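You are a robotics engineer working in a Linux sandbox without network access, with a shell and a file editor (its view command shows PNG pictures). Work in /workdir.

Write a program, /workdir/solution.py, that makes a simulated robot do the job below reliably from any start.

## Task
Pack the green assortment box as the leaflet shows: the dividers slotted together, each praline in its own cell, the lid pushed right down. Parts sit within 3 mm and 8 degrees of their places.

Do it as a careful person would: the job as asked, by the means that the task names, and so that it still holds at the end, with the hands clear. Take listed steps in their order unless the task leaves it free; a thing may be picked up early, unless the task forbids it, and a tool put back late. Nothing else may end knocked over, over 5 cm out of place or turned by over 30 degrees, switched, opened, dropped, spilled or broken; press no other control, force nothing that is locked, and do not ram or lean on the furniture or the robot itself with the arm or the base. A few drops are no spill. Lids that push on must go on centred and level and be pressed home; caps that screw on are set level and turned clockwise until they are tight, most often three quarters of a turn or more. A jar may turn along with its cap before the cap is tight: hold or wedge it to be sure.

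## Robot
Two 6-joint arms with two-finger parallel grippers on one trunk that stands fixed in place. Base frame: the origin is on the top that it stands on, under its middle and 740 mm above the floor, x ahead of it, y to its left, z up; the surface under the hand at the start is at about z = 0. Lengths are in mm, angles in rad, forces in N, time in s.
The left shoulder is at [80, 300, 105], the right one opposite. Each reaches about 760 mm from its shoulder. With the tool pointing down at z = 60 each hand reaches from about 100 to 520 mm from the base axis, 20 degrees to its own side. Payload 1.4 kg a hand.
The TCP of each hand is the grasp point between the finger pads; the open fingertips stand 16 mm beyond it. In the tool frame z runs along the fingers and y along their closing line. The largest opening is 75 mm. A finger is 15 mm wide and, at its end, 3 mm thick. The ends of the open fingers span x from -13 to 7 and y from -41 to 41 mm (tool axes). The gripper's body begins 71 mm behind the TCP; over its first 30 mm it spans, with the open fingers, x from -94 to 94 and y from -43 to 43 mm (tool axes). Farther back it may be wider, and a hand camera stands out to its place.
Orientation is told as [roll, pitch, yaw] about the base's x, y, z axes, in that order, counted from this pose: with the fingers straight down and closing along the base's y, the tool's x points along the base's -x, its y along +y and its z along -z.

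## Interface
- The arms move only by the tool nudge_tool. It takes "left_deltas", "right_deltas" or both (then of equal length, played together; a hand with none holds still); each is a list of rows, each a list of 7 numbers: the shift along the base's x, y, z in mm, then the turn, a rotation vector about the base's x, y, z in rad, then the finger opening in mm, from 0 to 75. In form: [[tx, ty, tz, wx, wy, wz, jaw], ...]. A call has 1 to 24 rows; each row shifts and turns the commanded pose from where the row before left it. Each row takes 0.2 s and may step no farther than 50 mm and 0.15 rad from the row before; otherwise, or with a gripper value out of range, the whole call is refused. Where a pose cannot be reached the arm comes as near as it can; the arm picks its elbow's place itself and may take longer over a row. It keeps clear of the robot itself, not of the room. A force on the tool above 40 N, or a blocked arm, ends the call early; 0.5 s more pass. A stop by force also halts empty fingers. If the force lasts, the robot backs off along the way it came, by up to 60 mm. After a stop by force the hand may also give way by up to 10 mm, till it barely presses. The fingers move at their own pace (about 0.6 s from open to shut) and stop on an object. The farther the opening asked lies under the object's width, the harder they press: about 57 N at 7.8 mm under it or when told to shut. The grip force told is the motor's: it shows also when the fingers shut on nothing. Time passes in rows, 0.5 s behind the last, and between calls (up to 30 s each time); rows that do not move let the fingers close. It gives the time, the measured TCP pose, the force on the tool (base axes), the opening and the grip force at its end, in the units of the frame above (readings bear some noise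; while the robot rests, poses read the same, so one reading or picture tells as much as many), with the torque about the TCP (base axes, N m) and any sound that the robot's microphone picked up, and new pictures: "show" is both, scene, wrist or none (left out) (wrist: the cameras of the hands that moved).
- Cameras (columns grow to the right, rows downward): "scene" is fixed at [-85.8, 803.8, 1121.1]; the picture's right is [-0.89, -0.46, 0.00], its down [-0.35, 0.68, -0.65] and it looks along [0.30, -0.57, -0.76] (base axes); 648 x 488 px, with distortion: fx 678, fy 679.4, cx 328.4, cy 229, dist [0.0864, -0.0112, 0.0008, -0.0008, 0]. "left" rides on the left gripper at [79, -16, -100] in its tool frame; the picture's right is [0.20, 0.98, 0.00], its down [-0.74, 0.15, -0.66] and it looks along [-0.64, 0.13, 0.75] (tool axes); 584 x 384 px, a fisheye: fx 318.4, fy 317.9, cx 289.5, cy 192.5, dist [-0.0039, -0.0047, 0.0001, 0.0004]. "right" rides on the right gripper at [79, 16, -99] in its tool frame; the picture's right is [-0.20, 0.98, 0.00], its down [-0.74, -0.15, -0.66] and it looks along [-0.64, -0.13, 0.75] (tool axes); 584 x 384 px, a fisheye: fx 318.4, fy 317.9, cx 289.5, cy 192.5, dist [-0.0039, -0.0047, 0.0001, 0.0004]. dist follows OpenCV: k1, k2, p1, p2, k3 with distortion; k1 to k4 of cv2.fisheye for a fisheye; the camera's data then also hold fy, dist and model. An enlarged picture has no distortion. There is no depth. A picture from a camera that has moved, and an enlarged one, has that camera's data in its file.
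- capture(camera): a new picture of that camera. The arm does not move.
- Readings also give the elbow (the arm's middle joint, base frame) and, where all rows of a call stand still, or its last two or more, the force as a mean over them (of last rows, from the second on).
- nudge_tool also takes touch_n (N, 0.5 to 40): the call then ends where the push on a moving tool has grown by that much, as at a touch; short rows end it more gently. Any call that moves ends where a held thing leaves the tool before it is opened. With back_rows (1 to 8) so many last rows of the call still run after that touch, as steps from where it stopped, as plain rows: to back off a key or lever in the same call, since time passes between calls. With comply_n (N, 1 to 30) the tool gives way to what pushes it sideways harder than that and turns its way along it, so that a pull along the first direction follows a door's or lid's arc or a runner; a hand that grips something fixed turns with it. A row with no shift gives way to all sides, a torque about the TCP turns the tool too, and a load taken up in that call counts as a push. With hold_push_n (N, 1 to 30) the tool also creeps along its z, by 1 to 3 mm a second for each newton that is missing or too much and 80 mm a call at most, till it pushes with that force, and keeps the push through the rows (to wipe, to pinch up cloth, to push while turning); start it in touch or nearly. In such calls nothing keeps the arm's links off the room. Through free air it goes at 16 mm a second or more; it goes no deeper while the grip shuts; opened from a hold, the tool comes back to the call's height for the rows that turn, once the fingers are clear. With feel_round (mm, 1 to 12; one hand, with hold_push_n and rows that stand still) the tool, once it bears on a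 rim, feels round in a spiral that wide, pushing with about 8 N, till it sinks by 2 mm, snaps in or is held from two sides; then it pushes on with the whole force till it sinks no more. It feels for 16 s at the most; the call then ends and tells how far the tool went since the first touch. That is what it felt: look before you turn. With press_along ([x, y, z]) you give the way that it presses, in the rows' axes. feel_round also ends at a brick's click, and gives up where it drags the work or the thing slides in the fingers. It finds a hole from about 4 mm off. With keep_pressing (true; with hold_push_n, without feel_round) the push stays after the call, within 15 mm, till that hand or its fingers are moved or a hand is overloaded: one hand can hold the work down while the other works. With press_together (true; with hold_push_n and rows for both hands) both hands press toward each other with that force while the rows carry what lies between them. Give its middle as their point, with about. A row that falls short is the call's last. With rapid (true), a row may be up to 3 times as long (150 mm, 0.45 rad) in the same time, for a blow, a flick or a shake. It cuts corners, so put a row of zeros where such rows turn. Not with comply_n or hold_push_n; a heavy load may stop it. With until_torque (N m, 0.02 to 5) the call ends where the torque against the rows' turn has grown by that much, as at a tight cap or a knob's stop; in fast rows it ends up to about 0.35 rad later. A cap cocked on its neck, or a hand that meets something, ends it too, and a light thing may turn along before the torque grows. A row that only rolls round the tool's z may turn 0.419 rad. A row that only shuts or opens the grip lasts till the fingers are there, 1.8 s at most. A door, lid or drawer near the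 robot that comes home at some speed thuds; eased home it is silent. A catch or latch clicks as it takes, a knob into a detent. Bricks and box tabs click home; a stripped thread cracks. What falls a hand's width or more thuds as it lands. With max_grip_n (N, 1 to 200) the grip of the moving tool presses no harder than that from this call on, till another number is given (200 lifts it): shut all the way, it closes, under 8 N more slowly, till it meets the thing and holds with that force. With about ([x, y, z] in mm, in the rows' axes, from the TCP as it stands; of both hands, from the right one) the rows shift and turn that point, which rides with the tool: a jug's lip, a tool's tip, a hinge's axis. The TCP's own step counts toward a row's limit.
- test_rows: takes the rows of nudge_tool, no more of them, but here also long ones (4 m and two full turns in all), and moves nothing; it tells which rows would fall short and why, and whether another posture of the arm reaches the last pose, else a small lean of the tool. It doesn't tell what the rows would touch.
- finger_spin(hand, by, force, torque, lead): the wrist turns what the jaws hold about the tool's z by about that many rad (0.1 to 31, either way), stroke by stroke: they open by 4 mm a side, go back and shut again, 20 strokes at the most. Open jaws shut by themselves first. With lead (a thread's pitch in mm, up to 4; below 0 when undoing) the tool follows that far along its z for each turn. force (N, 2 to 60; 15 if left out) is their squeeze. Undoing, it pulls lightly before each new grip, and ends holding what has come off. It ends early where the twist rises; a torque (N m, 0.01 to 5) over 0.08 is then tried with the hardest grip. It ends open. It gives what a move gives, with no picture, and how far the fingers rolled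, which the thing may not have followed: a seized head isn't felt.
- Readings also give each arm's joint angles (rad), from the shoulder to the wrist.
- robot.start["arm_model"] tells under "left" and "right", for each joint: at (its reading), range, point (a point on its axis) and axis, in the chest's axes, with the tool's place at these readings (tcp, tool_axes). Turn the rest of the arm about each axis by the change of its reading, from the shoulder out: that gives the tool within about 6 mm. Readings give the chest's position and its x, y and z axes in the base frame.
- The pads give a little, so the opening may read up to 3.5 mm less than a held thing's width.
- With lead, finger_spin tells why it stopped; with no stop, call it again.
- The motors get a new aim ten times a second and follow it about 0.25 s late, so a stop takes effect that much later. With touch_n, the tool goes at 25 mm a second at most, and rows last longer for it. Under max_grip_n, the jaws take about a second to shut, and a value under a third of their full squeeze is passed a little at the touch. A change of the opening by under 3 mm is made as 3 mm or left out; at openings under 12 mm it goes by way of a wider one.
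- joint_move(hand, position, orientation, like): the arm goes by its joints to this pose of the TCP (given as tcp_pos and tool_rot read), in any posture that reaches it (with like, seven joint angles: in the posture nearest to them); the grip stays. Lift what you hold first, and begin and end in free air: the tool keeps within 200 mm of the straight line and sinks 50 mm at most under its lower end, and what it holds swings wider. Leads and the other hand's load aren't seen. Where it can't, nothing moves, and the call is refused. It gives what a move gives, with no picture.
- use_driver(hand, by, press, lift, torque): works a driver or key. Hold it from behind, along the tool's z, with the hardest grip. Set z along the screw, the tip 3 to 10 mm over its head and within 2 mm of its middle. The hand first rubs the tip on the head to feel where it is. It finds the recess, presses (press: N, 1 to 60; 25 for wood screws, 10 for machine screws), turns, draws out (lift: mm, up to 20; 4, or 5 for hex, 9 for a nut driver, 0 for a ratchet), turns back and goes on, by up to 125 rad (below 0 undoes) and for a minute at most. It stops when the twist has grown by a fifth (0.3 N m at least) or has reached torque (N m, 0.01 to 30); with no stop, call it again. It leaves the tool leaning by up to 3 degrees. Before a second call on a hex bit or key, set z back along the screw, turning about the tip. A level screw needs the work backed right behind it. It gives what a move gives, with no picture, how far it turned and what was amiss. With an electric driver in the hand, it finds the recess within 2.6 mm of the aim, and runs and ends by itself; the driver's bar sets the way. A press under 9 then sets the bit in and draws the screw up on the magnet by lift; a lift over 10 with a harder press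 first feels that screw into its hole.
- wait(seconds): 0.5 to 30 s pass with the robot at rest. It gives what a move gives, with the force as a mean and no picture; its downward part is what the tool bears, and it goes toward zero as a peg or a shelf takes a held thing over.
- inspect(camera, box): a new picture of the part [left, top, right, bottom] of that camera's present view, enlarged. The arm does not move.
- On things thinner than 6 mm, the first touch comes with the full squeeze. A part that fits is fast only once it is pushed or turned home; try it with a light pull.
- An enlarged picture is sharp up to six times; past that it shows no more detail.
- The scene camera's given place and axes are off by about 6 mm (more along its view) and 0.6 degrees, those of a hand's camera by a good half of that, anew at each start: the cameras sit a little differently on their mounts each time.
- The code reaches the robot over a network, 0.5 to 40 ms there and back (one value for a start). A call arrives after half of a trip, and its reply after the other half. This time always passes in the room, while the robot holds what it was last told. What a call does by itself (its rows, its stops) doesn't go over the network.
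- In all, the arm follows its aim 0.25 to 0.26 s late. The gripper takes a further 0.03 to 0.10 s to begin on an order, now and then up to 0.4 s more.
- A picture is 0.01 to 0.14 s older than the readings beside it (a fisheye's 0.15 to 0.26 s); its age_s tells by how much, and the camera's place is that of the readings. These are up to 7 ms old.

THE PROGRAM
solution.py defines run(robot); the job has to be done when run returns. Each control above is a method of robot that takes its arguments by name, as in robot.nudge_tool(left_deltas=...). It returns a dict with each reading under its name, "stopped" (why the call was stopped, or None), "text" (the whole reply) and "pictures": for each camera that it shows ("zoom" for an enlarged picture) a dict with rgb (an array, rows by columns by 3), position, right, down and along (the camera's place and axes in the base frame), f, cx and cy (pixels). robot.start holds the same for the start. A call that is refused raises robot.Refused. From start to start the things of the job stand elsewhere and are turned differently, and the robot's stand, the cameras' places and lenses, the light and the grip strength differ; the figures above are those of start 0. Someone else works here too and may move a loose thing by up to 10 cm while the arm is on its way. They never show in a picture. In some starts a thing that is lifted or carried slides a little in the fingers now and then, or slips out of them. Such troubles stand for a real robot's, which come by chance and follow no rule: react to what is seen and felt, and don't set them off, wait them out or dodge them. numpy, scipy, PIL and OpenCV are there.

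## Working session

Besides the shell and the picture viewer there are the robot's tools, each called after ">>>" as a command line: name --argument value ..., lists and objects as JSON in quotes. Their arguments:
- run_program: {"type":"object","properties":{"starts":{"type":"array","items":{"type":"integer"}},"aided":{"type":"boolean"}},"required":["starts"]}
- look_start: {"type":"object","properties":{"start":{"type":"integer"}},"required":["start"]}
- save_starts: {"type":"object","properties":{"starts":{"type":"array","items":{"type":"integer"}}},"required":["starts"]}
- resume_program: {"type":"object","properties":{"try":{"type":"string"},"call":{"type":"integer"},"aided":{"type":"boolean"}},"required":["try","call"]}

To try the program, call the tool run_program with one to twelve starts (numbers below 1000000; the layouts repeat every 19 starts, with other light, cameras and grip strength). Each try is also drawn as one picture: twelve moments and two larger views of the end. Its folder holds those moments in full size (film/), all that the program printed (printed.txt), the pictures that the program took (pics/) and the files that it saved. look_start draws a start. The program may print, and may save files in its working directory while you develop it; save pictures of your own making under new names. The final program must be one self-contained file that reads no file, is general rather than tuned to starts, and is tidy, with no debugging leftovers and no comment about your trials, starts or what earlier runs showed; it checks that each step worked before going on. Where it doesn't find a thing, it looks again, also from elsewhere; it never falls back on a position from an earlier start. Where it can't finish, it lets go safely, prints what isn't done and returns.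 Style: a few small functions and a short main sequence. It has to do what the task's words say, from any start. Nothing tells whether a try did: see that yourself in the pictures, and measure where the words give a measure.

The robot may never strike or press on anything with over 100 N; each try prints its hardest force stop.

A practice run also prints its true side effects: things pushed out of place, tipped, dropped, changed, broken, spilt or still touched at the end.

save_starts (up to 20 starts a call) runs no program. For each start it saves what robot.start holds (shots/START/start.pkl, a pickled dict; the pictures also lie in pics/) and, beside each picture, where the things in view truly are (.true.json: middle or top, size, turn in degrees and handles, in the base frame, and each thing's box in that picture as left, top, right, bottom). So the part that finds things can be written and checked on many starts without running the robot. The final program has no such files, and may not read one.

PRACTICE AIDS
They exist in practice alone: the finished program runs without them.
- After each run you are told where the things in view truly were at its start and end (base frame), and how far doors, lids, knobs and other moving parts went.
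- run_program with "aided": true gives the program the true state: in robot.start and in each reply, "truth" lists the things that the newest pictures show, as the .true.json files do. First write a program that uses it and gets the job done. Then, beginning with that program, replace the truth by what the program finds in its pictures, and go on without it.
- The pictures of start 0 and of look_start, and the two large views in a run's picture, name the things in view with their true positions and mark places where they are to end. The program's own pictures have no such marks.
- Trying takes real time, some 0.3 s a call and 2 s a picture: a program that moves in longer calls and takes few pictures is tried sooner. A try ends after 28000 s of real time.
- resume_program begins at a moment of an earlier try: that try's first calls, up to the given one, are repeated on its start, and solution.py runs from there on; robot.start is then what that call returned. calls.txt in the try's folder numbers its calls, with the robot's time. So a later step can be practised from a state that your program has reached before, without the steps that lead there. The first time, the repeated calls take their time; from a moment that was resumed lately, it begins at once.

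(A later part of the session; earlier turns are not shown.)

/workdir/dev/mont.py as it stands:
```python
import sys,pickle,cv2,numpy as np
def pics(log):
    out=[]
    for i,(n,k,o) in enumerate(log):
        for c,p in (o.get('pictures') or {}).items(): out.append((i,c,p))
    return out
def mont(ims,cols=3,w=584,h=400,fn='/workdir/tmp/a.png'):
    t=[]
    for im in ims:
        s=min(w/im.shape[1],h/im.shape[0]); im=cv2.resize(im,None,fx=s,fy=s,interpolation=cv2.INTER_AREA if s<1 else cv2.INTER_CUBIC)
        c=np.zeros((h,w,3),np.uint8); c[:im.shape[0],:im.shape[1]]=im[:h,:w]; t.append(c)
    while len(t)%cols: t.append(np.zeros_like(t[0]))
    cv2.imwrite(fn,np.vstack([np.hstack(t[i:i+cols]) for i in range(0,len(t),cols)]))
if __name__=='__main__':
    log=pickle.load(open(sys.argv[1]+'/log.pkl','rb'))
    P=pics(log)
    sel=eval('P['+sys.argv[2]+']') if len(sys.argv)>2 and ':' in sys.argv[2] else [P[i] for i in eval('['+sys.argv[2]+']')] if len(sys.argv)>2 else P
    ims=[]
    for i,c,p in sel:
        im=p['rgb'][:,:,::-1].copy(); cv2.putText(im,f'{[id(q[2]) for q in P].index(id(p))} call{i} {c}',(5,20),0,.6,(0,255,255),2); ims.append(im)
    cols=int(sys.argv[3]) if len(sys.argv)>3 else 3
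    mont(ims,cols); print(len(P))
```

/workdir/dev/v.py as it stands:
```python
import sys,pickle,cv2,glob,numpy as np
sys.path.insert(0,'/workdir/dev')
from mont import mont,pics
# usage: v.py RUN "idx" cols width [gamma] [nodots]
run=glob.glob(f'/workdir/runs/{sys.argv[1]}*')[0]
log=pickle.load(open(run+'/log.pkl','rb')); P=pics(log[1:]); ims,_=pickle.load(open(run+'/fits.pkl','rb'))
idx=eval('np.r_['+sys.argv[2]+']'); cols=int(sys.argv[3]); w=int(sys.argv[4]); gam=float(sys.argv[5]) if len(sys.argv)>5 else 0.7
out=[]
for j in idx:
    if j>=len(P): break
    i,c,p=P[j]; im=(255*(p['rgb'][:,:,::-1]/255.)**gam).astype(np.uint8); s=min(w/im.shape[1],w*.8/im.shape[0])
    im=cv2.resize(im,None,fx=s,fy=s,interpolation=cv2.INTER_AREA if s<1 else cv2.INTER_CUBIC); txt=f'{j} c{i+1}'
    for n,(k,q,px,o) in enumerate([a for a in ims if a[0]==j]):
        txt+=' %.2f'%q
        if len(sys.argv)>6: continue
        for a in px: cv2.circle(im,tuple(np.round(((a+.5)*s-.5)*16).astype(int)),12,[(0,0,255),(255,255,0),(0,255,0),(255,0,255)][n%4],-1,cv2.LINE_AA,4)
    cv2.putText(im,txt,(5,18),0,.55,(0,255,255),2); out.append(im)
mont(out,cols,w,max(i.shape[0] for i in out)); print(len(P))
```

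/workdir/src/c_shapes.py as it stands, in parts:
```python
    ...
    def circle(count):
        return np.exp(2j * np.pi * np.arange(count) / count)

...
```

>>> run_program --starts '[3]' --aided true

```text
start 3: the program ran to its end; ended at 355 s after 349 calls; force stops 0; side effects: none; picture: runs/014_start3/film.png
truly, at the start (base frame, mm): assortment box middle [278.0, -2.0, 11.0], turned -70.0 degrees; long divider middle [283.0, 239.0, 14.0], turned -73.0 degrees; short divider middle [206.0, 217.0, 14.0], turned -73.0 degrees; short divider middle [245.0, 228.0, 14.0], turned -73.0 degrees; dark praline middle [333.0, -239.0, 16.0], turned -68.0 degrees; white praline middle [273.0, -173.0, 16.0], turned -136.0 degrees; raspberry praline middle [327.0, -299.0, 16.0], turned -51.0 degrees; pistachio praline middle [261.0, -293.0, 16.0], turned -102.0 degrees; orange praline middle [339.0, -180.0, 16.0], turned -85.0 degrees; violet praline middle [268.0, -233.0, 16.0], turned -119.0 degrees; assortment box lid middle [342.0, 257.0, 35.0], turned -73.0 degrees; praline tray middle [300.0, -236.0, 4.0], turned -96.0 degrees; divider rack middle [278.0, 238.0, 5.0], turned -73.0 degrees; leaflet middle [524.0, -21.0, 133.0], turned -90.0 degrees; roof rack middle [141.0, -270.0, -182.0], turned -90.0 degrees
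truly, at the end (base frame, mm): assortment box middle [277.0, -1.0, 11.0], turned -70.0 degrees; long divider middle [277.0, -2.0, 13.0], turned -70.0 degrees; short divider middle [271.0, 16.0, 13.0], turned 20.0 degrees; short divider middle [284.0, -20.0, 13.0], turned 20.0 degrees; dark praline middle [333.0, -239.0, 16.0], turned -68.0 degrees; white praline middle [273.0, -173.0, 16.0], turned -136.0 degrees; raspberry praline middle [327.0, -299.0, 16.0], turned -51.0 degrees; pistachio praline middle [261.0, -293.0, 16.0], turned -102.0 degrees; orange praline middle [339.0, -180.0, 16.0], turned -85.0 degrees; violet praline middle [268.0, -233.0, 16.0], turned -119.0 degrees; assortment box lid middle [341.0, 256.0, 35.0], turned -74.0 degrees; divider rack middle [277.0, 237.0, 5.0], turned -74.0 degrees; praline tray middle [300.0, -236.0, 4.0], turned -96.0 degrees; roof rack middle [141.0, -270.0, -182.0], turned -90.0 degrees; leaflet middle [564.0, -14.0, 133.0], turned -95.0 degrees
 -0.9  0.1  0.   0.2] at [274.   1.   1.]
[254] fit 692 [64] q 0.54 tries 2 d [ 0.3  0.6 -0.6  0.2  0.1  0. ] at [268.  -0.  -8.]
[254] fit 152 [63, 64] q 0.68 tries 2 d [-0.9 -0.3  3.1  0.1  1.2  0.1] at [28. -2. 46.]
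[254] in box [-2.3 -8.7 41.8 -1.1  0.7 -0.5] held [-0.7  0.2 22.4  0.2 -1.2 -0.3] F [1.8, 0.0, 0.0] gap 1.5
[254] misfit 9.31 22.22
[268] fit 692 [65] q 0.64 tries 2 d [ 1.2 -1.9  0.2 -0.  -0.  -0.2] at [275.   3.   1.]
[269] fit 692 [66] q 0.59 tries 2 d [-0.1  0.2 -0.1 -0.   0.   0. ] at [267.  -1.  -8.]
[269] fit 152 [65, 66] q 0.58 tries 2 d [ 0.7  0.2  0.2 -0.1 -0.4 -0.3] at [18.  2. 25.]
[269] in box [ 2.3  1.2 20.4 -0.1 -0.4 -0. ] held [-0.   0.  22.1  0.1 -0.8 -0.1] F [-1.3, 1.6, -2.0] gap 1.5
[269] misfit 2.58 0.6
[280] fit 692 [67] q 0.64 tries 2 d [ 0.1 -0.5 -0.1  0.   0.   0. ] at [275.   3.   1.]
[281] fit 692 [68] q 0.57 tries 2 d [-0.   0.1 -0.2  0.  -0.   0. ] at [267.  -1.  -8.]
[281] fit 152 [67, 68] q 0.58 tries 2 d [ 0.1  0.   0.   0.  -0.1  0. ] at [19.  1. 24.]
[281] in box [ 0.6 -0.2 19.8 -0.1 -0.1 -0. ] held [ 0.  -0.  22.1  0.1 -0.6 -0.1] F [-0.5, 0.8, -0.2] gap 1.5
[281] misfit 0.66 0.23
[296] fit 692 [69] q 0.64 tries 2 d [-0.2 -0.1  0.2 -0.  -0.1 -0.1] at [276.   3.   2.]
[297] fit 692 [70] q 0.58 tries 2 d [ 0.1 -0.  -0.1  0.1  0.1 -0.1] at [267.  -1.  -8.]
[297] fit 152 [69, 70] q 0.59 tries 2 d [-0.2 -0.  -0.  -0.1  0.2 -0. ] at [20. -0. 17.]
[297] in box [-0.4 -1.  13.  -0.3  0.2  0.1] held [-0.1  0.  22.1 -0.  -0.8 -0.1] F [-1.4, 1.1, -0.3] gap 1.5
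[318] fit 692 [71] q 0.66 tries 2 d [-0.2  0.  -0.4 -0.1 -0.   0. ] at [276.   3.   1.]
[319] fit 692 [72] q 0.59 tries 2 d [-0.4  0.3 -0.3  0.  -0.   0. ] at [267.  -1.  -8.]
[319] fit 152 [71, 72] q 0.56 tries 2 d [ 0.   0.   0.  -0.   0.1 -0. ] at [18. -0. 16.]
[319] in box [-0.2  1.1 11.8  0.4  0.1 -0.1] held [-0.1  0.  22.1 -0.  -0.9 -0.1] F [-1.5, 1.5, 0.6] gap 1.5
[341] fit 692 [73] q 0.66 tries 2 d [-1.1 -0.6 -0.2 -0.   0.1  0.1] at [276.   2.   1.]
[342] fit 692 [74] q 0.58 tries 2 d [-0.9  0.4 -0.3  0.   0.   0.1] at [267.  -2.  -9.]
[342] fit 152 [73, 74] q 0.55 tries 2 d [ 0.1  0.   0.  -0.1 -0.  -0.1] at [18.  0. 16.]
[342] in box [ 0.   1.2 11.7  0.4 -0.1 -0.2] held [-0.   0.  22.  -0.2 -0.8  0. ] F [3.9, -3.5, 8.0] gap 1.5
[347] fit 692 [75] q 0.60 tries 2 d [ 2.1  2.4  0.6  0.1 -0.2 -0. ] at [274.   3.   2.]
[347] fit 152 [75] q 0.79 tries 2 d [-0.1  0.  -1.4 -0.3 -0.5 -0.3] at [19. -0.  3.]
[347] FINAL short divider [-0.1  0.  -1.4 -0.3 -0.5 -0.3]
```

```bash
cd /workdir && grep -v "fit 692" runs/014_start3/printed.txt | cut -c1-170
```

```text
[2] fit 400 [0] q 0.87 tries 2 d [-0.1  1.  -1.3 -0.3  0.3  0. ] at [400. 292. 117.]
[4] fit 400 [1] q 0.92 tries 2 d [-1.1  3.8 -0.5 -0.2  0.1  0.1] at [ 402. -288.  124.]
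[45] fit 248 [28] q 0.65 tries 2 d [-0.7 -0.5 -1.3  2.3  0.3 -1.5] at [278. 236.   4.]
[47] fit 248 [29] q 0.66 tries 2 d [ 1.8 -2.7 -1.2 -0.1  0.1 -0.6] at [280. 238.   2.]
[56] fit 248 [30] q 0.66 tries 2 d [ 1.6 -1.9  0.2  0.2 -0.   0.4] at [281. 240.   2.]
[70] gripped long divider gap 1.5 F 24.7 held err [-0.1 -0.2 -0.1 -0.   0.  -0.1]
[75] fit 248 [31, 32] q 0.53 tries 2 d [-0.4  0.2  0.6 -0.2  0.1 -0. ] at [ 3.  4. 49.]
[75] in box [ 2.7  3.7 44.3 -0.4 -0.1 -0.6] held [-0.5  0.  24.  -0.2 -0.1  0.1] F [-1.5, 0.2, 1.6] gap 1.5
[75] misfit 5.09 24.37
[90] fit 248 [33, 34] q 0.62 tries 2 d [-0.2  0.  -0.   0.1  0.2 -0.1] at [-1.  1. 24.]
[90] in box [-0.5  0.5 19.6  0.1  0.3  0. ] held [-0.7 -0.  24.  -0.1 -0.4  0.2] F [-2.9, 4.4, -1.5] gap 1.5
[90] misfit 0.78 0.75
[96] fit 248 [35, 36] q 0.60 tries 2 d [ 0.  -0.   0.  -0.1 -0.   0. ] at [ 0.  0. 19.]
[96] in box [ 0.3  0.3 15.  -0.   0.   0.1] held [-0.7  0.  24.  -0.2 -0.3  0.1] F [-0.4, -0.1, -0.2] gap 1.5
[104] fit 248 [37, 38] q 0.59 tries 2 d [ 0.1 -0.  -0.   0.1 -0.1  0.1] at [-1. -0. 10.]
[104] in box [-0.6 -0.2  5.9  0.1 -0.3 -0.1] held [-0.6  0.  24.  -0.1 -0.2  0. ] F [0.6, 0.9, -0.7] gap 1.5
[115] fit 248 [39, 40] q 0.60 tries 2 d [ 0.   0.1  0.   0.1  0.1 -0.1] at [-1.  0.  4.]
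[115] in box [-0.5  0.1  0.2  0.1  0.  -0.1] held [-0.6 -0.1 24.  -0.  -0.3  0.1] F [1.2, -1.9, 1.2] gap 1.5
[120] fit 248 [41] q 0.68 tries 2 d [-0.9 -0.  -0.7  0.1  0.2  0.1] at [-1. -0.  3.]
[120] FINAL long divider [-0.9 -0.  -0.7  0.1  0.2  0.1]
[123] fit 152 [43] q 0.84 tries 2 d [ 0.4 -0.2 -0.7  2.9  0.7 -1.8] at [239. 226.   4.]
[125] fit 152 [44] q 0.84 tries 2 d [ 0.4 -2.7 -2.3 -0.5 -0.6 -0. ] at [242. 227.   2.]
[130] fit 152 [45] q 0.77 tries 2 d [ 1.3 -1.8 -0.3  0.   0.2 -0. ] at [243. 229.   1.]
[140] gripped short divider gap 1.5 F 24.1 held err [-0.4  0.2 -0.6  0.1  0.1 -0.2]
[145] fit 152 [46, 47] q 0.64 tries 2 d [ 0.9 -0.3  2.   0.1  0.   0.4] at [-14.  -2.  49.]
[145] in box [-1.8 -4.9 44.5 -0.6 -0.1  0. ] held [ 0.5  0.  23.1  0.1 -0.1 -0.1] F [1.6, -0.8, 0.3] gap 1.5
[145] misfit 5.21 24.57
[157] fit 152 [48, 49] q 0.57 tries 2 d [-0.   0.  -0.1  0.  -0.5 -0. ] at [-19.   3.  24.]
[157] in box [ 2.5  0.3 20.1  0.2 -0.5 -0.1] held [ 0.5  0.  23.2  0.2  0.4 -0.1] F [-2.7, 1.7, -1.4] gap 1.5
[157] misfit 2.55 0.37
[169] fit 152 [50, 51] q 0.56 tries 2 d [ 0.   0.   0.  -0.1 -0.   0. ] at [-19.  -1.  24.]
[169] in box [-0.6 -0.1 20.1 -0.1  0.1  0.1] held [ 0.5  0.  23.2  0.1  0.4 -0.1] F [-0.8, 1.4, 0.6] gap 1.5
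[169] misfit 0.6 0.16
[179] fit 152 [52, 53] q 0.58 tries 2 d [ 0.  -0.  -0.  -0.1  0.2 -0. ] at [-19.  -0.  19.]
[179] in box [-0.4  0.  14.7  0.1  0.3  0. ] held [ 0.5  0.  23.2  0.   0.2 -0.1] F [1.5, -2.5, 1.2] gap 1.5
[198] fit 152 [54, 55] q 0.62 tries 2 d [-0.   0.   0.1 -0.  -0.1 -0.1] at [-19.   1.  15.]
[198] in box [ 0.7 -0.5 10.6  0.2 -0.2 -0. ] held [ 0.5 -0.  23.1  0.   0.3 -0. ] F [-1.2, 0.2, 2.6] gap 1.5
[221] fit 152 [56, 57] q 0.60 tries 2 d [ 0.  -0.   0.1  0.   0.   0. ] at [-19.   1.  15.]
[221] in box [ 0.8  0.1 10.6  0.6 -0.1 -0.1] held [ 0.5 -0.  23.   0.   0.3 -0. ] F [2.2, -2.5, 8.3] gap 1.5
[226] fit 152 [58] q 0.81 tries 2 d [-0.2  0.5 -1.4  0.3 -0.5 -0.1] at [-20.  -0.   3.]
[226] FINAL short divider [-0.2  0.5 -1.4  0.3 -0.5 -0.1]
[230] fit 152 [60] q 0.81 tries 2 d [-0.5 -0.6 -0.2  2.1 -0.7 -1.7] at [201. 217.   5.]
[232] fit 152 [61] q 0.84 tries 2 d [-0.7 -1.4 -1.8  0.4  0.1 -0.2] at [202. 217.   3.]
[237] fit 152 [62] q 0.81 tries 2 d [ 1.6 -0.6 -2.9 -0.1 -0.4 -0.1] at [202. 219.   0.]
[249] gripped short divider gap 1.5 F 23.7 held err [ 0.2  0.1 -1.   0.1  0.   0.2]
[254] fit 152 [63, 64] q 0.68 tries 2 d [-0.9 -0.3  3.1  0.1  1.2  0.1] at [28. -2. 46.]
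[254] in box [-2.3 -8.7 41.8 -1.1  0.7 -0.5] held [-0.7  0.2 22.4  0.2 -1.2 -0.3] F [1.8, 0.0, 0.0] gap 1.5
[254] misfit 9.31 22.22
[269] fit 152 [65, 66] q 0.58 tries 2 d [ 0.7  0.2  0.2 -0.1 -0.4 -0.3] at [18.  2. 25.]
[269] in box [ 2.3  1.2 20.4 -0.1 -0.4 -0. ] held [-0.   0.  22.1  0.1 -0.8 -0.1] F [-1.3, 1.6, -2.0] gap 1.5
[269] misfit 2.58 0.6
[281] fit 152 [67, 68] q 0.58 tries 2 d [ 0.1  0.   0.   0.  -0.1  0. ] at [19.  1. 24.]
[281] in box [ 0.6 -0.2 19.8 -0.1 -0.1 -0. ] held [ 0.  -0.  22.1  0.1 -0.6 -0.1] F [-0.5, 0.8, -0.2] gap 1.5
[281] misfit 0.66 0.23
[297] fit 152 [69, 70] q 0.59 tries 2 d [-0.2 -0.  -0.  -0.1  0.2 -0. ] at [20. -0. 17.]
[297] in box [-0.4 -1.  13.  -0.3  0.2  0.1] held [-0.1  0.  22.1 -0.  -0.8 -0.1] F [-1.4, 1.1, -0.3] gap 1.5
[319] fit 152 [71, 72] q 0.56 tries 2 d [ 0.   0.   0.  -0.   0.1 -0. ] at [18. -0. 16.]
[319] in box [-0.2  1.1 11.8  0.4  0.1 -0.1] held [-0.1  0.  22.1 -0.  -0.9 -0.1] F [-1.5, 1.5, 0.6] gap 1.5
[342] fit 152 [73, 74] q 0.55 tries 2 d [ 0.1  0.   0.  -0.1 -0.  -0.1] at [18.  0. 16.]
[342] in box [ 0.   1.2 11.7  0.4 -0.1 -0.2] held [-0.   0.  22.  -0.2 -0.8  0. ] F [3.9, -3.5, 8.0] gap 1.5
[347] fit 152 [75] q 0.79 tries 2 d [-0.1  0.  -1.4 -0.3 -0.5 -0.3] at [19. -0.  3.]
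[347] FINAL short divider [-0.1  0.  -1.4 -0.3 -0.5 -0.3]
```

View /workdir/runs/014_start3/film.png

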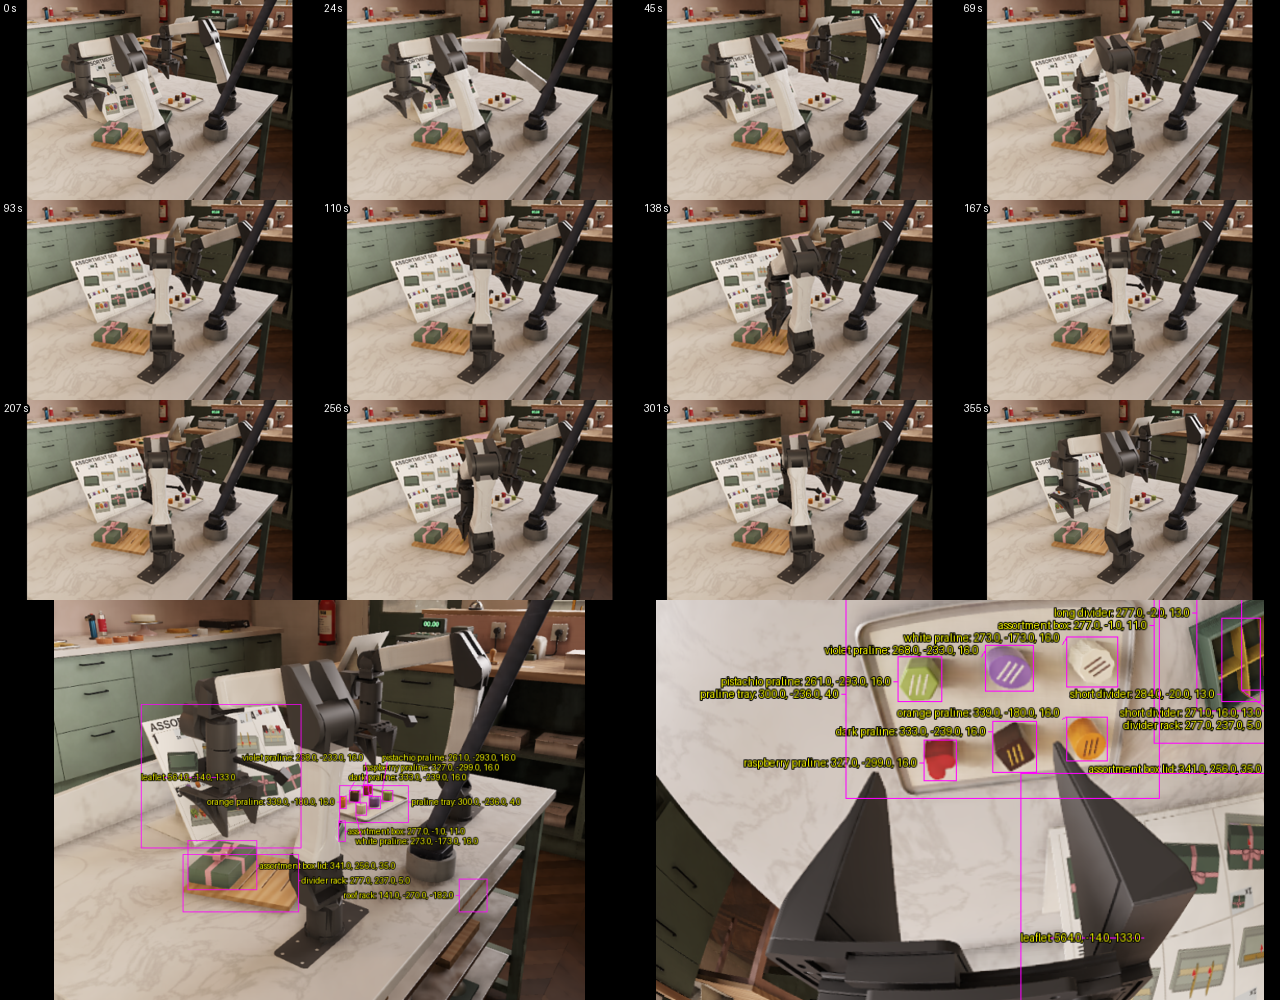

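```bash
cd /workdir && head -32 runs/014_start3/printed.txt | cut -c1-150; python3 dev/v.py 014 "2:28" 6 300; ls runs/014_start3 runs/014_start3/film
```

```text
[2] fit 400 [0] q 0.87 tries 2 d [-0.1  1.  -1.3 -0.3  0.3  0. ] at [400. 292. 117.]
[4] fit 400 [1] q 0.92 tries 2 d [-1.1  3.8 -0.5 -0.2  0.1  0.1] at [ 402. -288.  124.]
[7] fit 692 [3] q 0.39 tries 10 d [-2.9 -2.7 -1.3  0.8 -0.5  0.8] at [280.  -5.  -1.]
[8] fit 692 [4] q 0.39 tries 10 d [-2.9 -2.7 -1.4  0.8 -0.4  0.8] at [280.  -5.  -1.]
[9] fit 692 [5] q 0.40 tries 10 d [-2.9 -2.7 -1.4  0.9 -0.4  0.8] at [280.  -5.  -1.]
[12] fit 692 [7] q 0.38 tries 10 d [-1.3 -0.9 -1.1  0.8 -0.5  0.9] at [279.  -6.  -1.]
[13] fit 692 [8] q 0.42 tries 10 d [-1.4 -0.7 -1.2  1.1 -0.6  0.9] at [279.  -6.  -1.]
[14] fit 692 [9] q 0.41 tries 10 d [-1.7 -2.5 -1.2  1.  -0.4  0.9] at [279.  -6.  -1.]
[18] fit 692 [11] q 0.37 tries 10 d [-2.5 -2.1 -0.7  0.8 -0.3  0.9] at [279.  -5.  -1.]
[19] fit 692 [12] q 0.37 tries 10 d [-2.5 -2.1 -0.7  0.8 -0.3  0.8] at [279.  -5.  -1.]
[20] fit 692 [13] q 0.37 tries 10 d [-2.5 -2.1 -0.7  0.7 -0.3  0.9] at [279.  -5.  -1.]
[24] fit 692 [15] q 0.23 tries 10 d [-0.4 -8.5  2.9 -2.2 -4.5 -7.8] at [532.  64.   3.]
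[25] fit 692 [16] q 0.21 tries 10 d [ 1.4 -7.7  3.1 -3.2 -3.7 -4.9] at [533.  65.   3.]
[26] fit 692 [17] q 0.22 tries 10 d [ 1.6 -0.4  1.7  9.9 -5.3  9.8] at [513.  69.   2.]
[30] fit 692 [19] q 0.39 tries 10 d [-1.6 -1.9 -0.4  0.9 -0.6  0.8] at [279.  -6.  -0.]
[31] fit 692 [20] q 0.38 tries 10 d [-2.8 -2.5 -1.6  1.2 -0.4  0.8] at [278.  -7.  -2.]
[32] fit 692 [21] q 0.41 tries 10 d [-1.3 -3.1 -1.6  1.3 -0.4  0.8] at [277.  -7.  -2.]
[36] fit 692 [23] q 0.36 tries 10 d [-1.  -2.6 -1.2  0.8 -0.7  1. ] at [278.  -5.  -1.]
[37] fit 692 [24] q 0.46 tries 2 d [-1.7 -2.3 -1.   1.2 -0.5  1. ] at [278.  -5.  -1.]
[41] fit 692 [26] q 0.54 tries 2 d [-2.9 -1.5 -1.   2.4 -1.  -2.2] at [275.   4.  -1.]
[45] fit 248 [28] q 0.65 tries 2 d [-0.7 -0.5 -1.3  2.3  0.3 -1.5] at [278. 236.   4.]
[47] fit 248 [29] q 0.66 tries 2 d [ 1.8 -2.7 -1.2 -0.1  0.1 -0.6] at [280. 238.   2.]
[56] fit 248 [30] q 0.66 tries 2 d [ 1.6 -1.9  0.2  0.2 -0.   0.4] at [281. 240.   2.]
[70] gripped long divider gap 1.5 F 24.7 held err [-0.1 -0.2 -0.1 -0.   0.  -0.1]
[74] fit 692 [31] q 0.57 tries 2 d [-1.7 -1.4  1.3  0.5  0.4  0.2] at [277.   3.   0.]
[75] fit 692 [32] q 0.46 tries 10 d [ 9.4  4.3 -2.5 -0.7  0.2 -0.4] at [270.   2.  -3.]
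[75] fit 248 [31, 32] q 0.53 tries 2 d [-0.4  0.2  0.6 -0.2  0.1 -0. ] at [ 3.  4. 49.]
[75] in box [ 2.7  3.7 44.3 -0.4 -0.1 -0.6] held [-0.5  0.  24.  -0.2 -0.1  0.1] F [-1.5, 0.2, 1.6] gap 1.5
[75] misfit 5.09 24.37
[89] fit 692 [33] q 0.64 tries 2 d [ 0.3 -1.1  0.6 -0.1 -0.1  0. ] at [278.   3.   1.]
[90] fit 692 [34] q 0.54 tries 2 d [-0.4  0.2 -0.5  0.2  0.1 -0.1] at [270.   1.  -4.]
[90] fit 248 [33, 34] q 0.62 tries 2 d [-0.2  0.  -0.   0.1  0.2 -0.1] at [-1.  1. 24.]
76
runs/014_start3:
calls.txt
film
film.png
fits.pkl
log.pkl
pics
printed.txt
solution.py

runs/014_start3/film:
00_0s.png
01_24s.png
02_45s.png
03_69s.png
04_93s.png
05_110s.png
06_138s.png
07_167s.png
08_207s.png
09_256s.png
10_301s.png
11_355s.png
```

View /workdir/tmp/a.png

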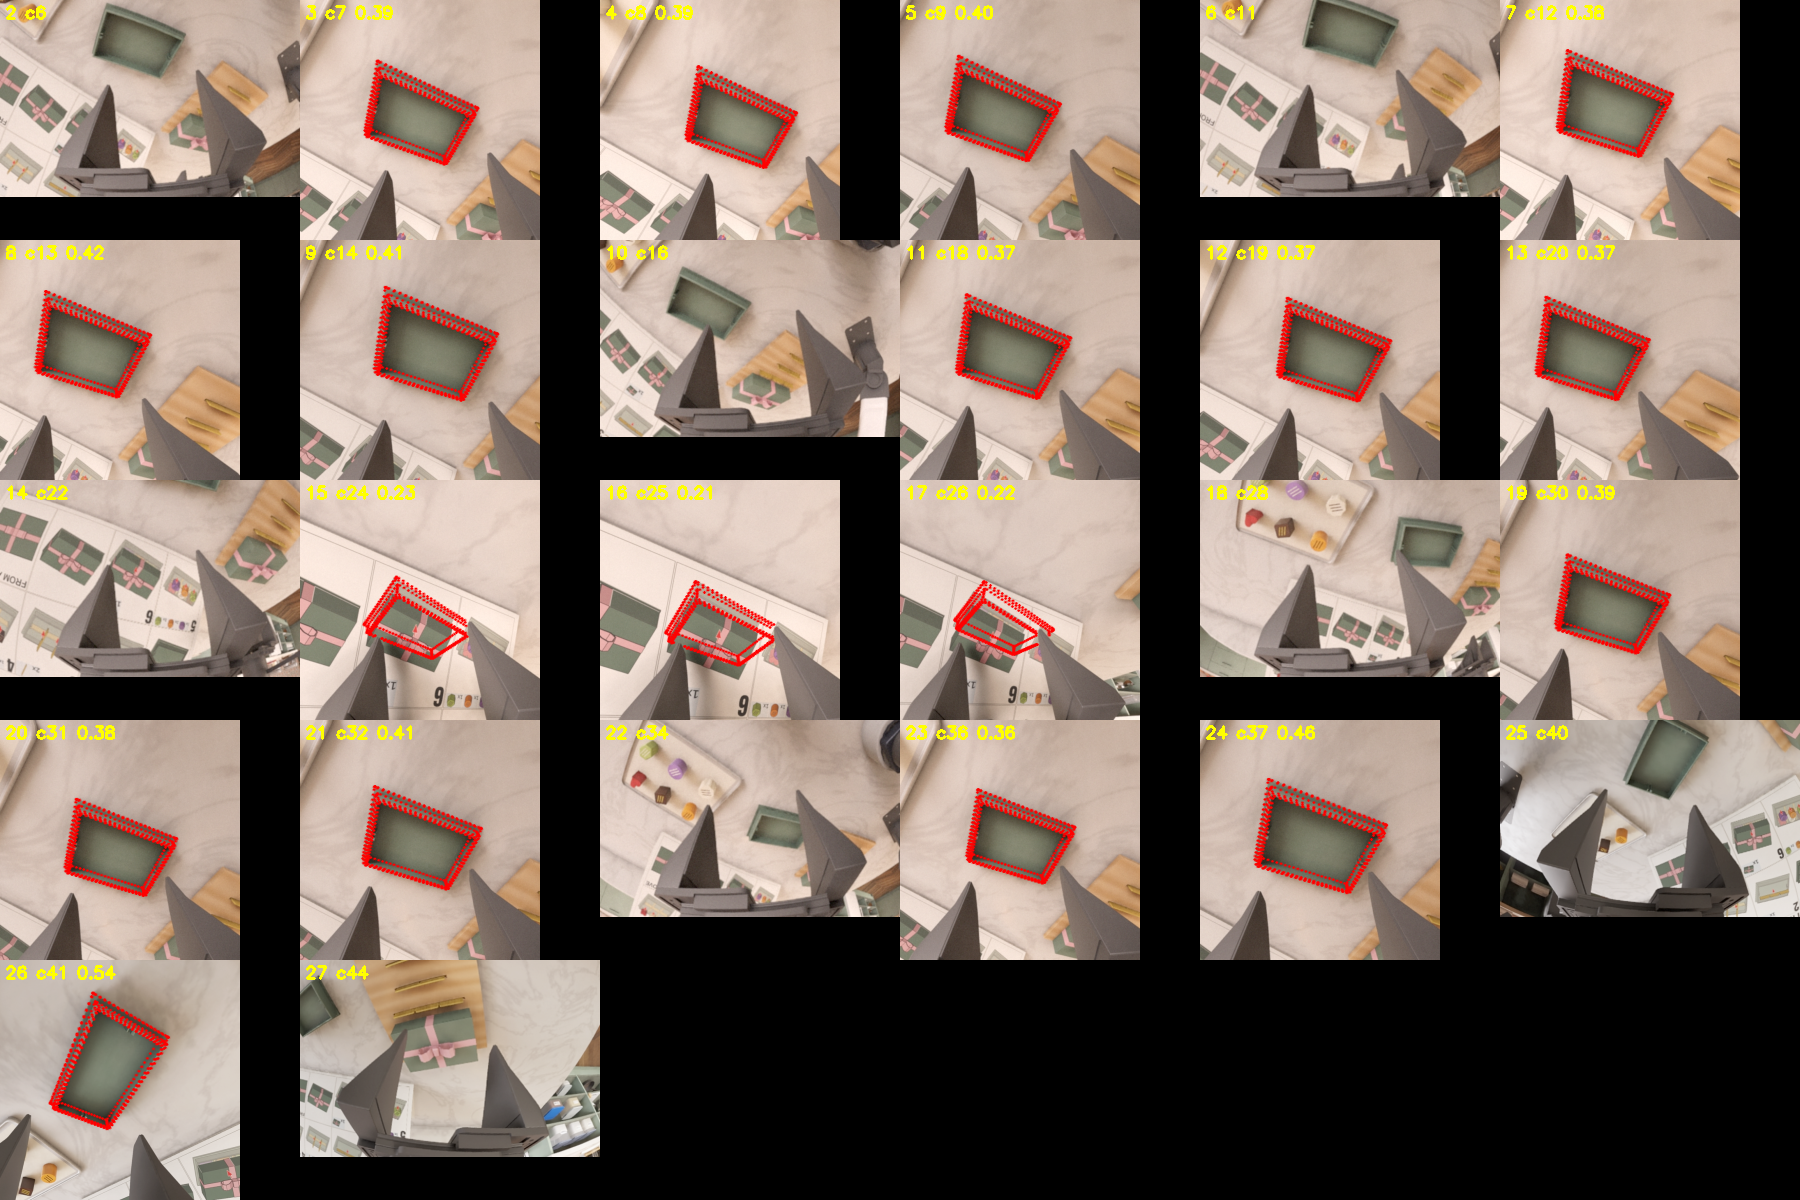

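```bash
cd /workdir && python3 -c "
import json,glob
t=json.load(open(glob.glob('shots/3/pics/*scene.true.json')[0])); 
for x in (t if isinstance(t,list) else t['things']): 
  if any(k in x['name'] for k in ('tray','rack','leaflet','box')): print({k:v for k,v in x.items()})
"; cat > dev/lay.py <<'E'
import json,glob,numpy as np,cv2
def layout(s):
    D={}
    for f in sorted(glob.glob(f'/workdir/shots/{s}/pics/*.true.json')):
        t=json.load(open(f))
        for x in (t if isinstance(t,list) else t['things']): D.setdefault(x['name'],x)
    return D
if __name__=='__main__':
  tiles=[]
  for s in range(19):
    D=layout(s); im=np.full((330,450,3),255,np.uint8); P=lambda p:np.int32(np.c_[225-np.array(p)[...,1].ravel()/2.2,320-np.array(p)[...,0].ravel()/2.2])
    for n,x in D.items():
        if 'roof' in n or 'size' not in x or 'yaw' not in x: continue
        a=np.radians(x['yaw']); R=np.array([[np.cos(a),-np.sin(a)],[np.sin(a),np.cos(a)]]); h=np.array(x['size'][:2])/2
        c=np.array([[1,1],[-1,1],[-1,-1],[1,-1]])*h@R.T+x['centre'][:2]
        cv2.polylines(im,[P(c)],True,(0,150,0) if n=='assortment box' else (0,0,0),2 if n=='assortment box' else 1)
    for y in (300,-300): cv2.circle(im,tuple(P([60,y])[0]),int(375/2.2),(255,150,150)); cv2.circle(im,tuple(P([60,y])[0]),20,(0,0,0))
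    cv2.circle(im,tuple(P([0,0])[0]),22,(0,0,0)); b=D['assortment box']['centre']
    cv2.putText(im,f'{s} L{np.hypot(b[0]-60,b[1]-300):.0f} R{np.hypot(b[0]-60,b[1]+300):.0f}',(5,18),0,.55,(0,0,255),1); tiles.append(im)
  tiles.append(tiles[0]*0)
  cv2.imwrite('/workdir/tmp/a.png',np.vstack([np.hstack(tiles[i:i+4]) for i in range(0,20,4)]))
E
python3 dev/lay.py
```

```text
{'name': 'assortment box', 'centre': [278.0, -2.0, 11.0], 'size': [127.0, 89.0, 21.0], 'yaw': -70.0, 'tilt': 0, 'foot_top_z': [0.0, 21.0], 'box': [320, 266, 355, 304]}
{'name': 'assortment box lid', 'centre': [342.0, 257.0, 35.0], 'size': [126.0, 88.0, 50.0], 'yaw': -73.0, 'tilt': 0, 'foot_top_z': [10.0, 61.0], 'box': [162, 293, 247, 353]}
{'name': 'praline tray', 'centre': [300.0, -236.0, 4.0], 'size': [200.0, 160.0, 8.0], 'yaw': -96.0, 'tilt': 0, 'foot_top_z': [0.0, 8.0], 'box': [324, 226, 432, 271]}
{'name': 'divider rack', 'centre': [278.0, 238.0, 5.0], 'size': [170.0, 220.0, 10.0], 'yaw': -73.0, 'tilt': 0, 'foot_top_z': [0.0, 10.0], 'box': [156, 310, 298, 380]}
{'name': 'leaflet', 'centre': [524.0, -21.0, 133.0], 'size': [420.0, 193.0, 265.0], 'yaw': -90.0, 'tilt': 0, 'foot_top_z': [0.0, 265.0], 'box': [128, 126, 330, 303]}
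{'name': 'roof rack', 'centre': [141.0, -270.0, -182.0], 'size': [180.0, 300.0, 16.0], 'yaw': -90.0, 'tilt': 0, 'foot_top_z': [-190.0, -174.0], 'box': [494, 340, 528, 380]}
```

View /workdir/tmp/a.png

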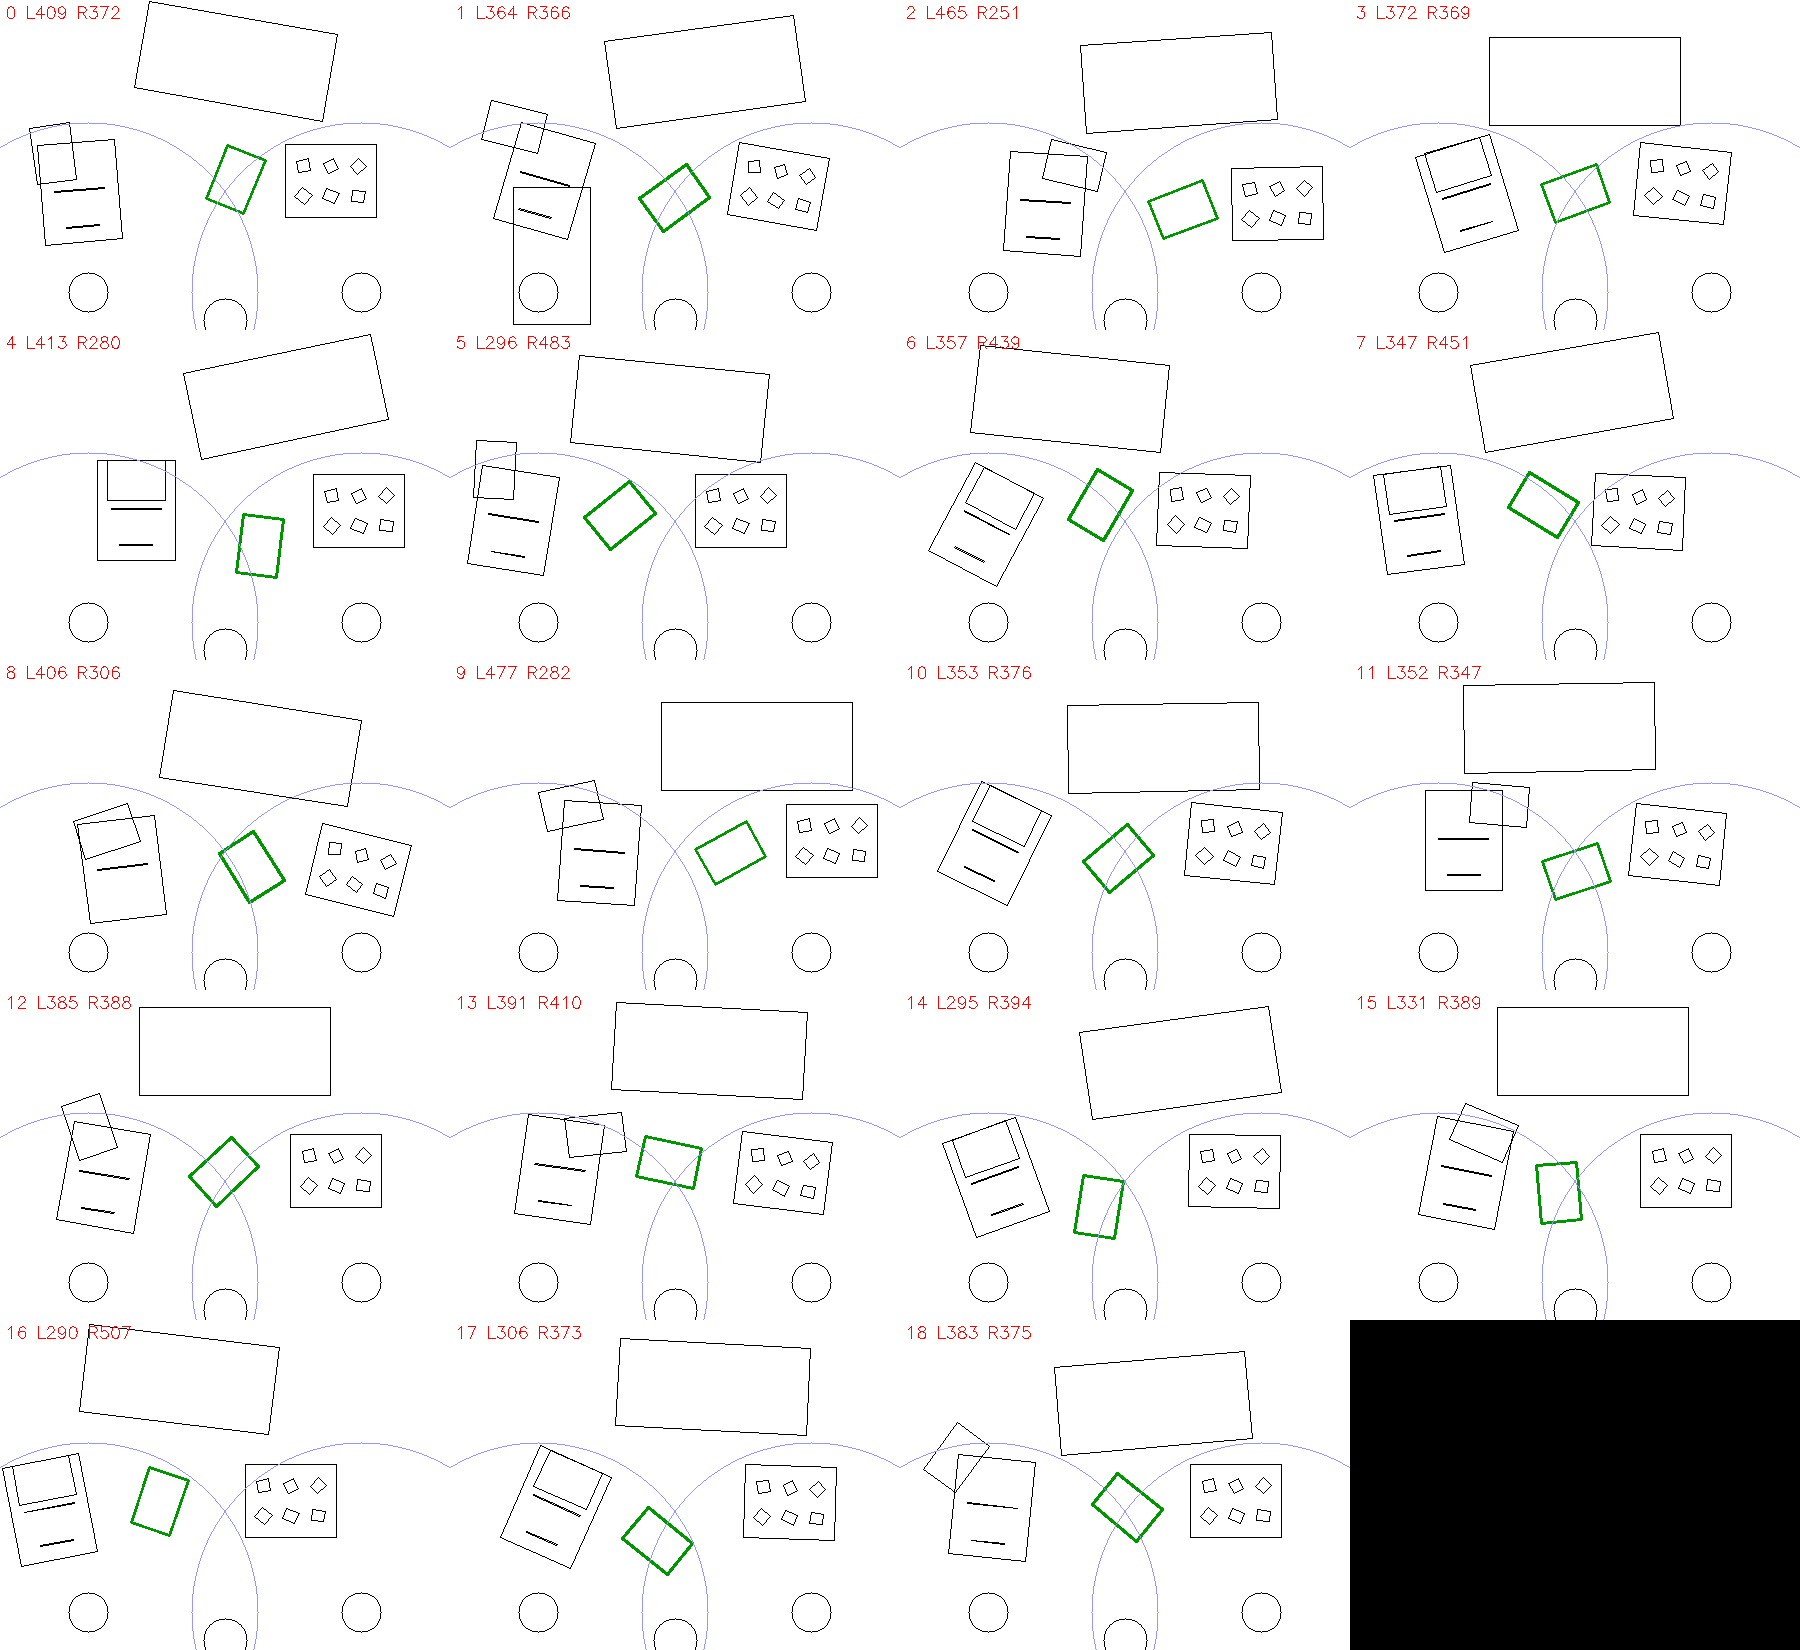

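```bash
cd /workdir && python3 -c "
import sys; sys.path.insert(0,'dev')
from lay import *
for s in range(19):
  D=layout(s); print(s,[(D[n]['yaw'],D[n].get('tilt')) for n in ('assortment box','assortment box lid','divider rack','praline tray','raspberry praline','leaflet')])
"; ls tmp | head -50
```

```text
0 [(-22.0, 0), (8.0, 6), (-85.0, 0), (-90.0, 0), (-45.0, 0), (-100.0, 0)]
1 [(126.0, 0), (76.0, 5), (-106.0, 0), (-100.0, 0), (-55.0, 0), (-82.0, 0)]
2 [(-69.0, 0), (-103.0, 7), (-94.0, 0), (-89.0, 0), (-44.0, 0), (-86.0, 0)]
3 [(-70.0, 0), (-73.0, 0), (-73.0, 0), (-96.0, 0), (-51.0, 0), (-90.0, 0)]
4 [(-7.0, 0), (-90.0, 0), (-90.0, 0), (-90.0, 0), (-45.0, 0), (-78.0, 0)]
5 [(-51.0, 0), (-3.0, 6), (-99.0, 0), (-90.0, 0), (-45.0, 0), (-96.0, 0)]
6 [(150.0, 0), (-118.0, 0), (-118.0, 0), (-92.0, 0), (-47.0, 0), (-96.0, 0)]
7 [(59.0, 0), (-82.0, 0), (-82.0, 0), (-93.0, 0), (-48.0, 0), (-80.0, 0)]
8 [(-148.0, 0), (-72.0, 0), (-83.0, 0), (-104.0, 0), (-59.0, 0), (-99.0, 0)]
9 [(119.0, 0), (-78.0, 6), (-94.0, 0), (-90.0, 0), (-45.0, 0), (-90.0, 0)]
10 [(130.0, 0), (-116.0, 0), (-116.0, 0), (-96.0, 0), (-51.0, 0), (-89.0, 0)]
11 [(-72.0, 0), (-95.0, 6), (-90.0, 0), (-96.0, 0), (-51.0, 0), (-89.0, 0)]
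12 [(-47.0, 0), (-161.0, 8), (-100.0, 0), (-90.0, 0), (-45.0, 0), (-90.0, 0)]
13 [(78.0, 0), (-84.0, 6), (-98.0, 0), (-97.0, 0), (-52.0, 0), (-93.0, 0)]
14 [(171.0, 0), (-70.0, 0), (-70.0, 0), (-91.0, 0), (-46.0, 0), (-82.0, 0)]
15 [(5.0, 0), (67.0, 0), (-101.0, 0), (-90.0, 0), (-45.0, 0), (-90.0, 0)]
16 [(-19.0, 0), (-79.0, 0), (-79.0, 0), (-90.0, 0), (-45.0, 0), (-97.0, 0)]
17 [(-129.0, 0), (-114.0, 0), (-114.0, 0), (-92.0, 0), (-47.0, 0), (-93.0, 0)]
18 [(-129.0, 0), (144.0, 7), (-96.0, 0), (-90.0, 0), (-45.0, 0), (-85.0, 0)]
a.png
b.png
lid.pkl
m0.png
m1.png
m2.png
m3.png
o1
o2
o3
res.pkl
```

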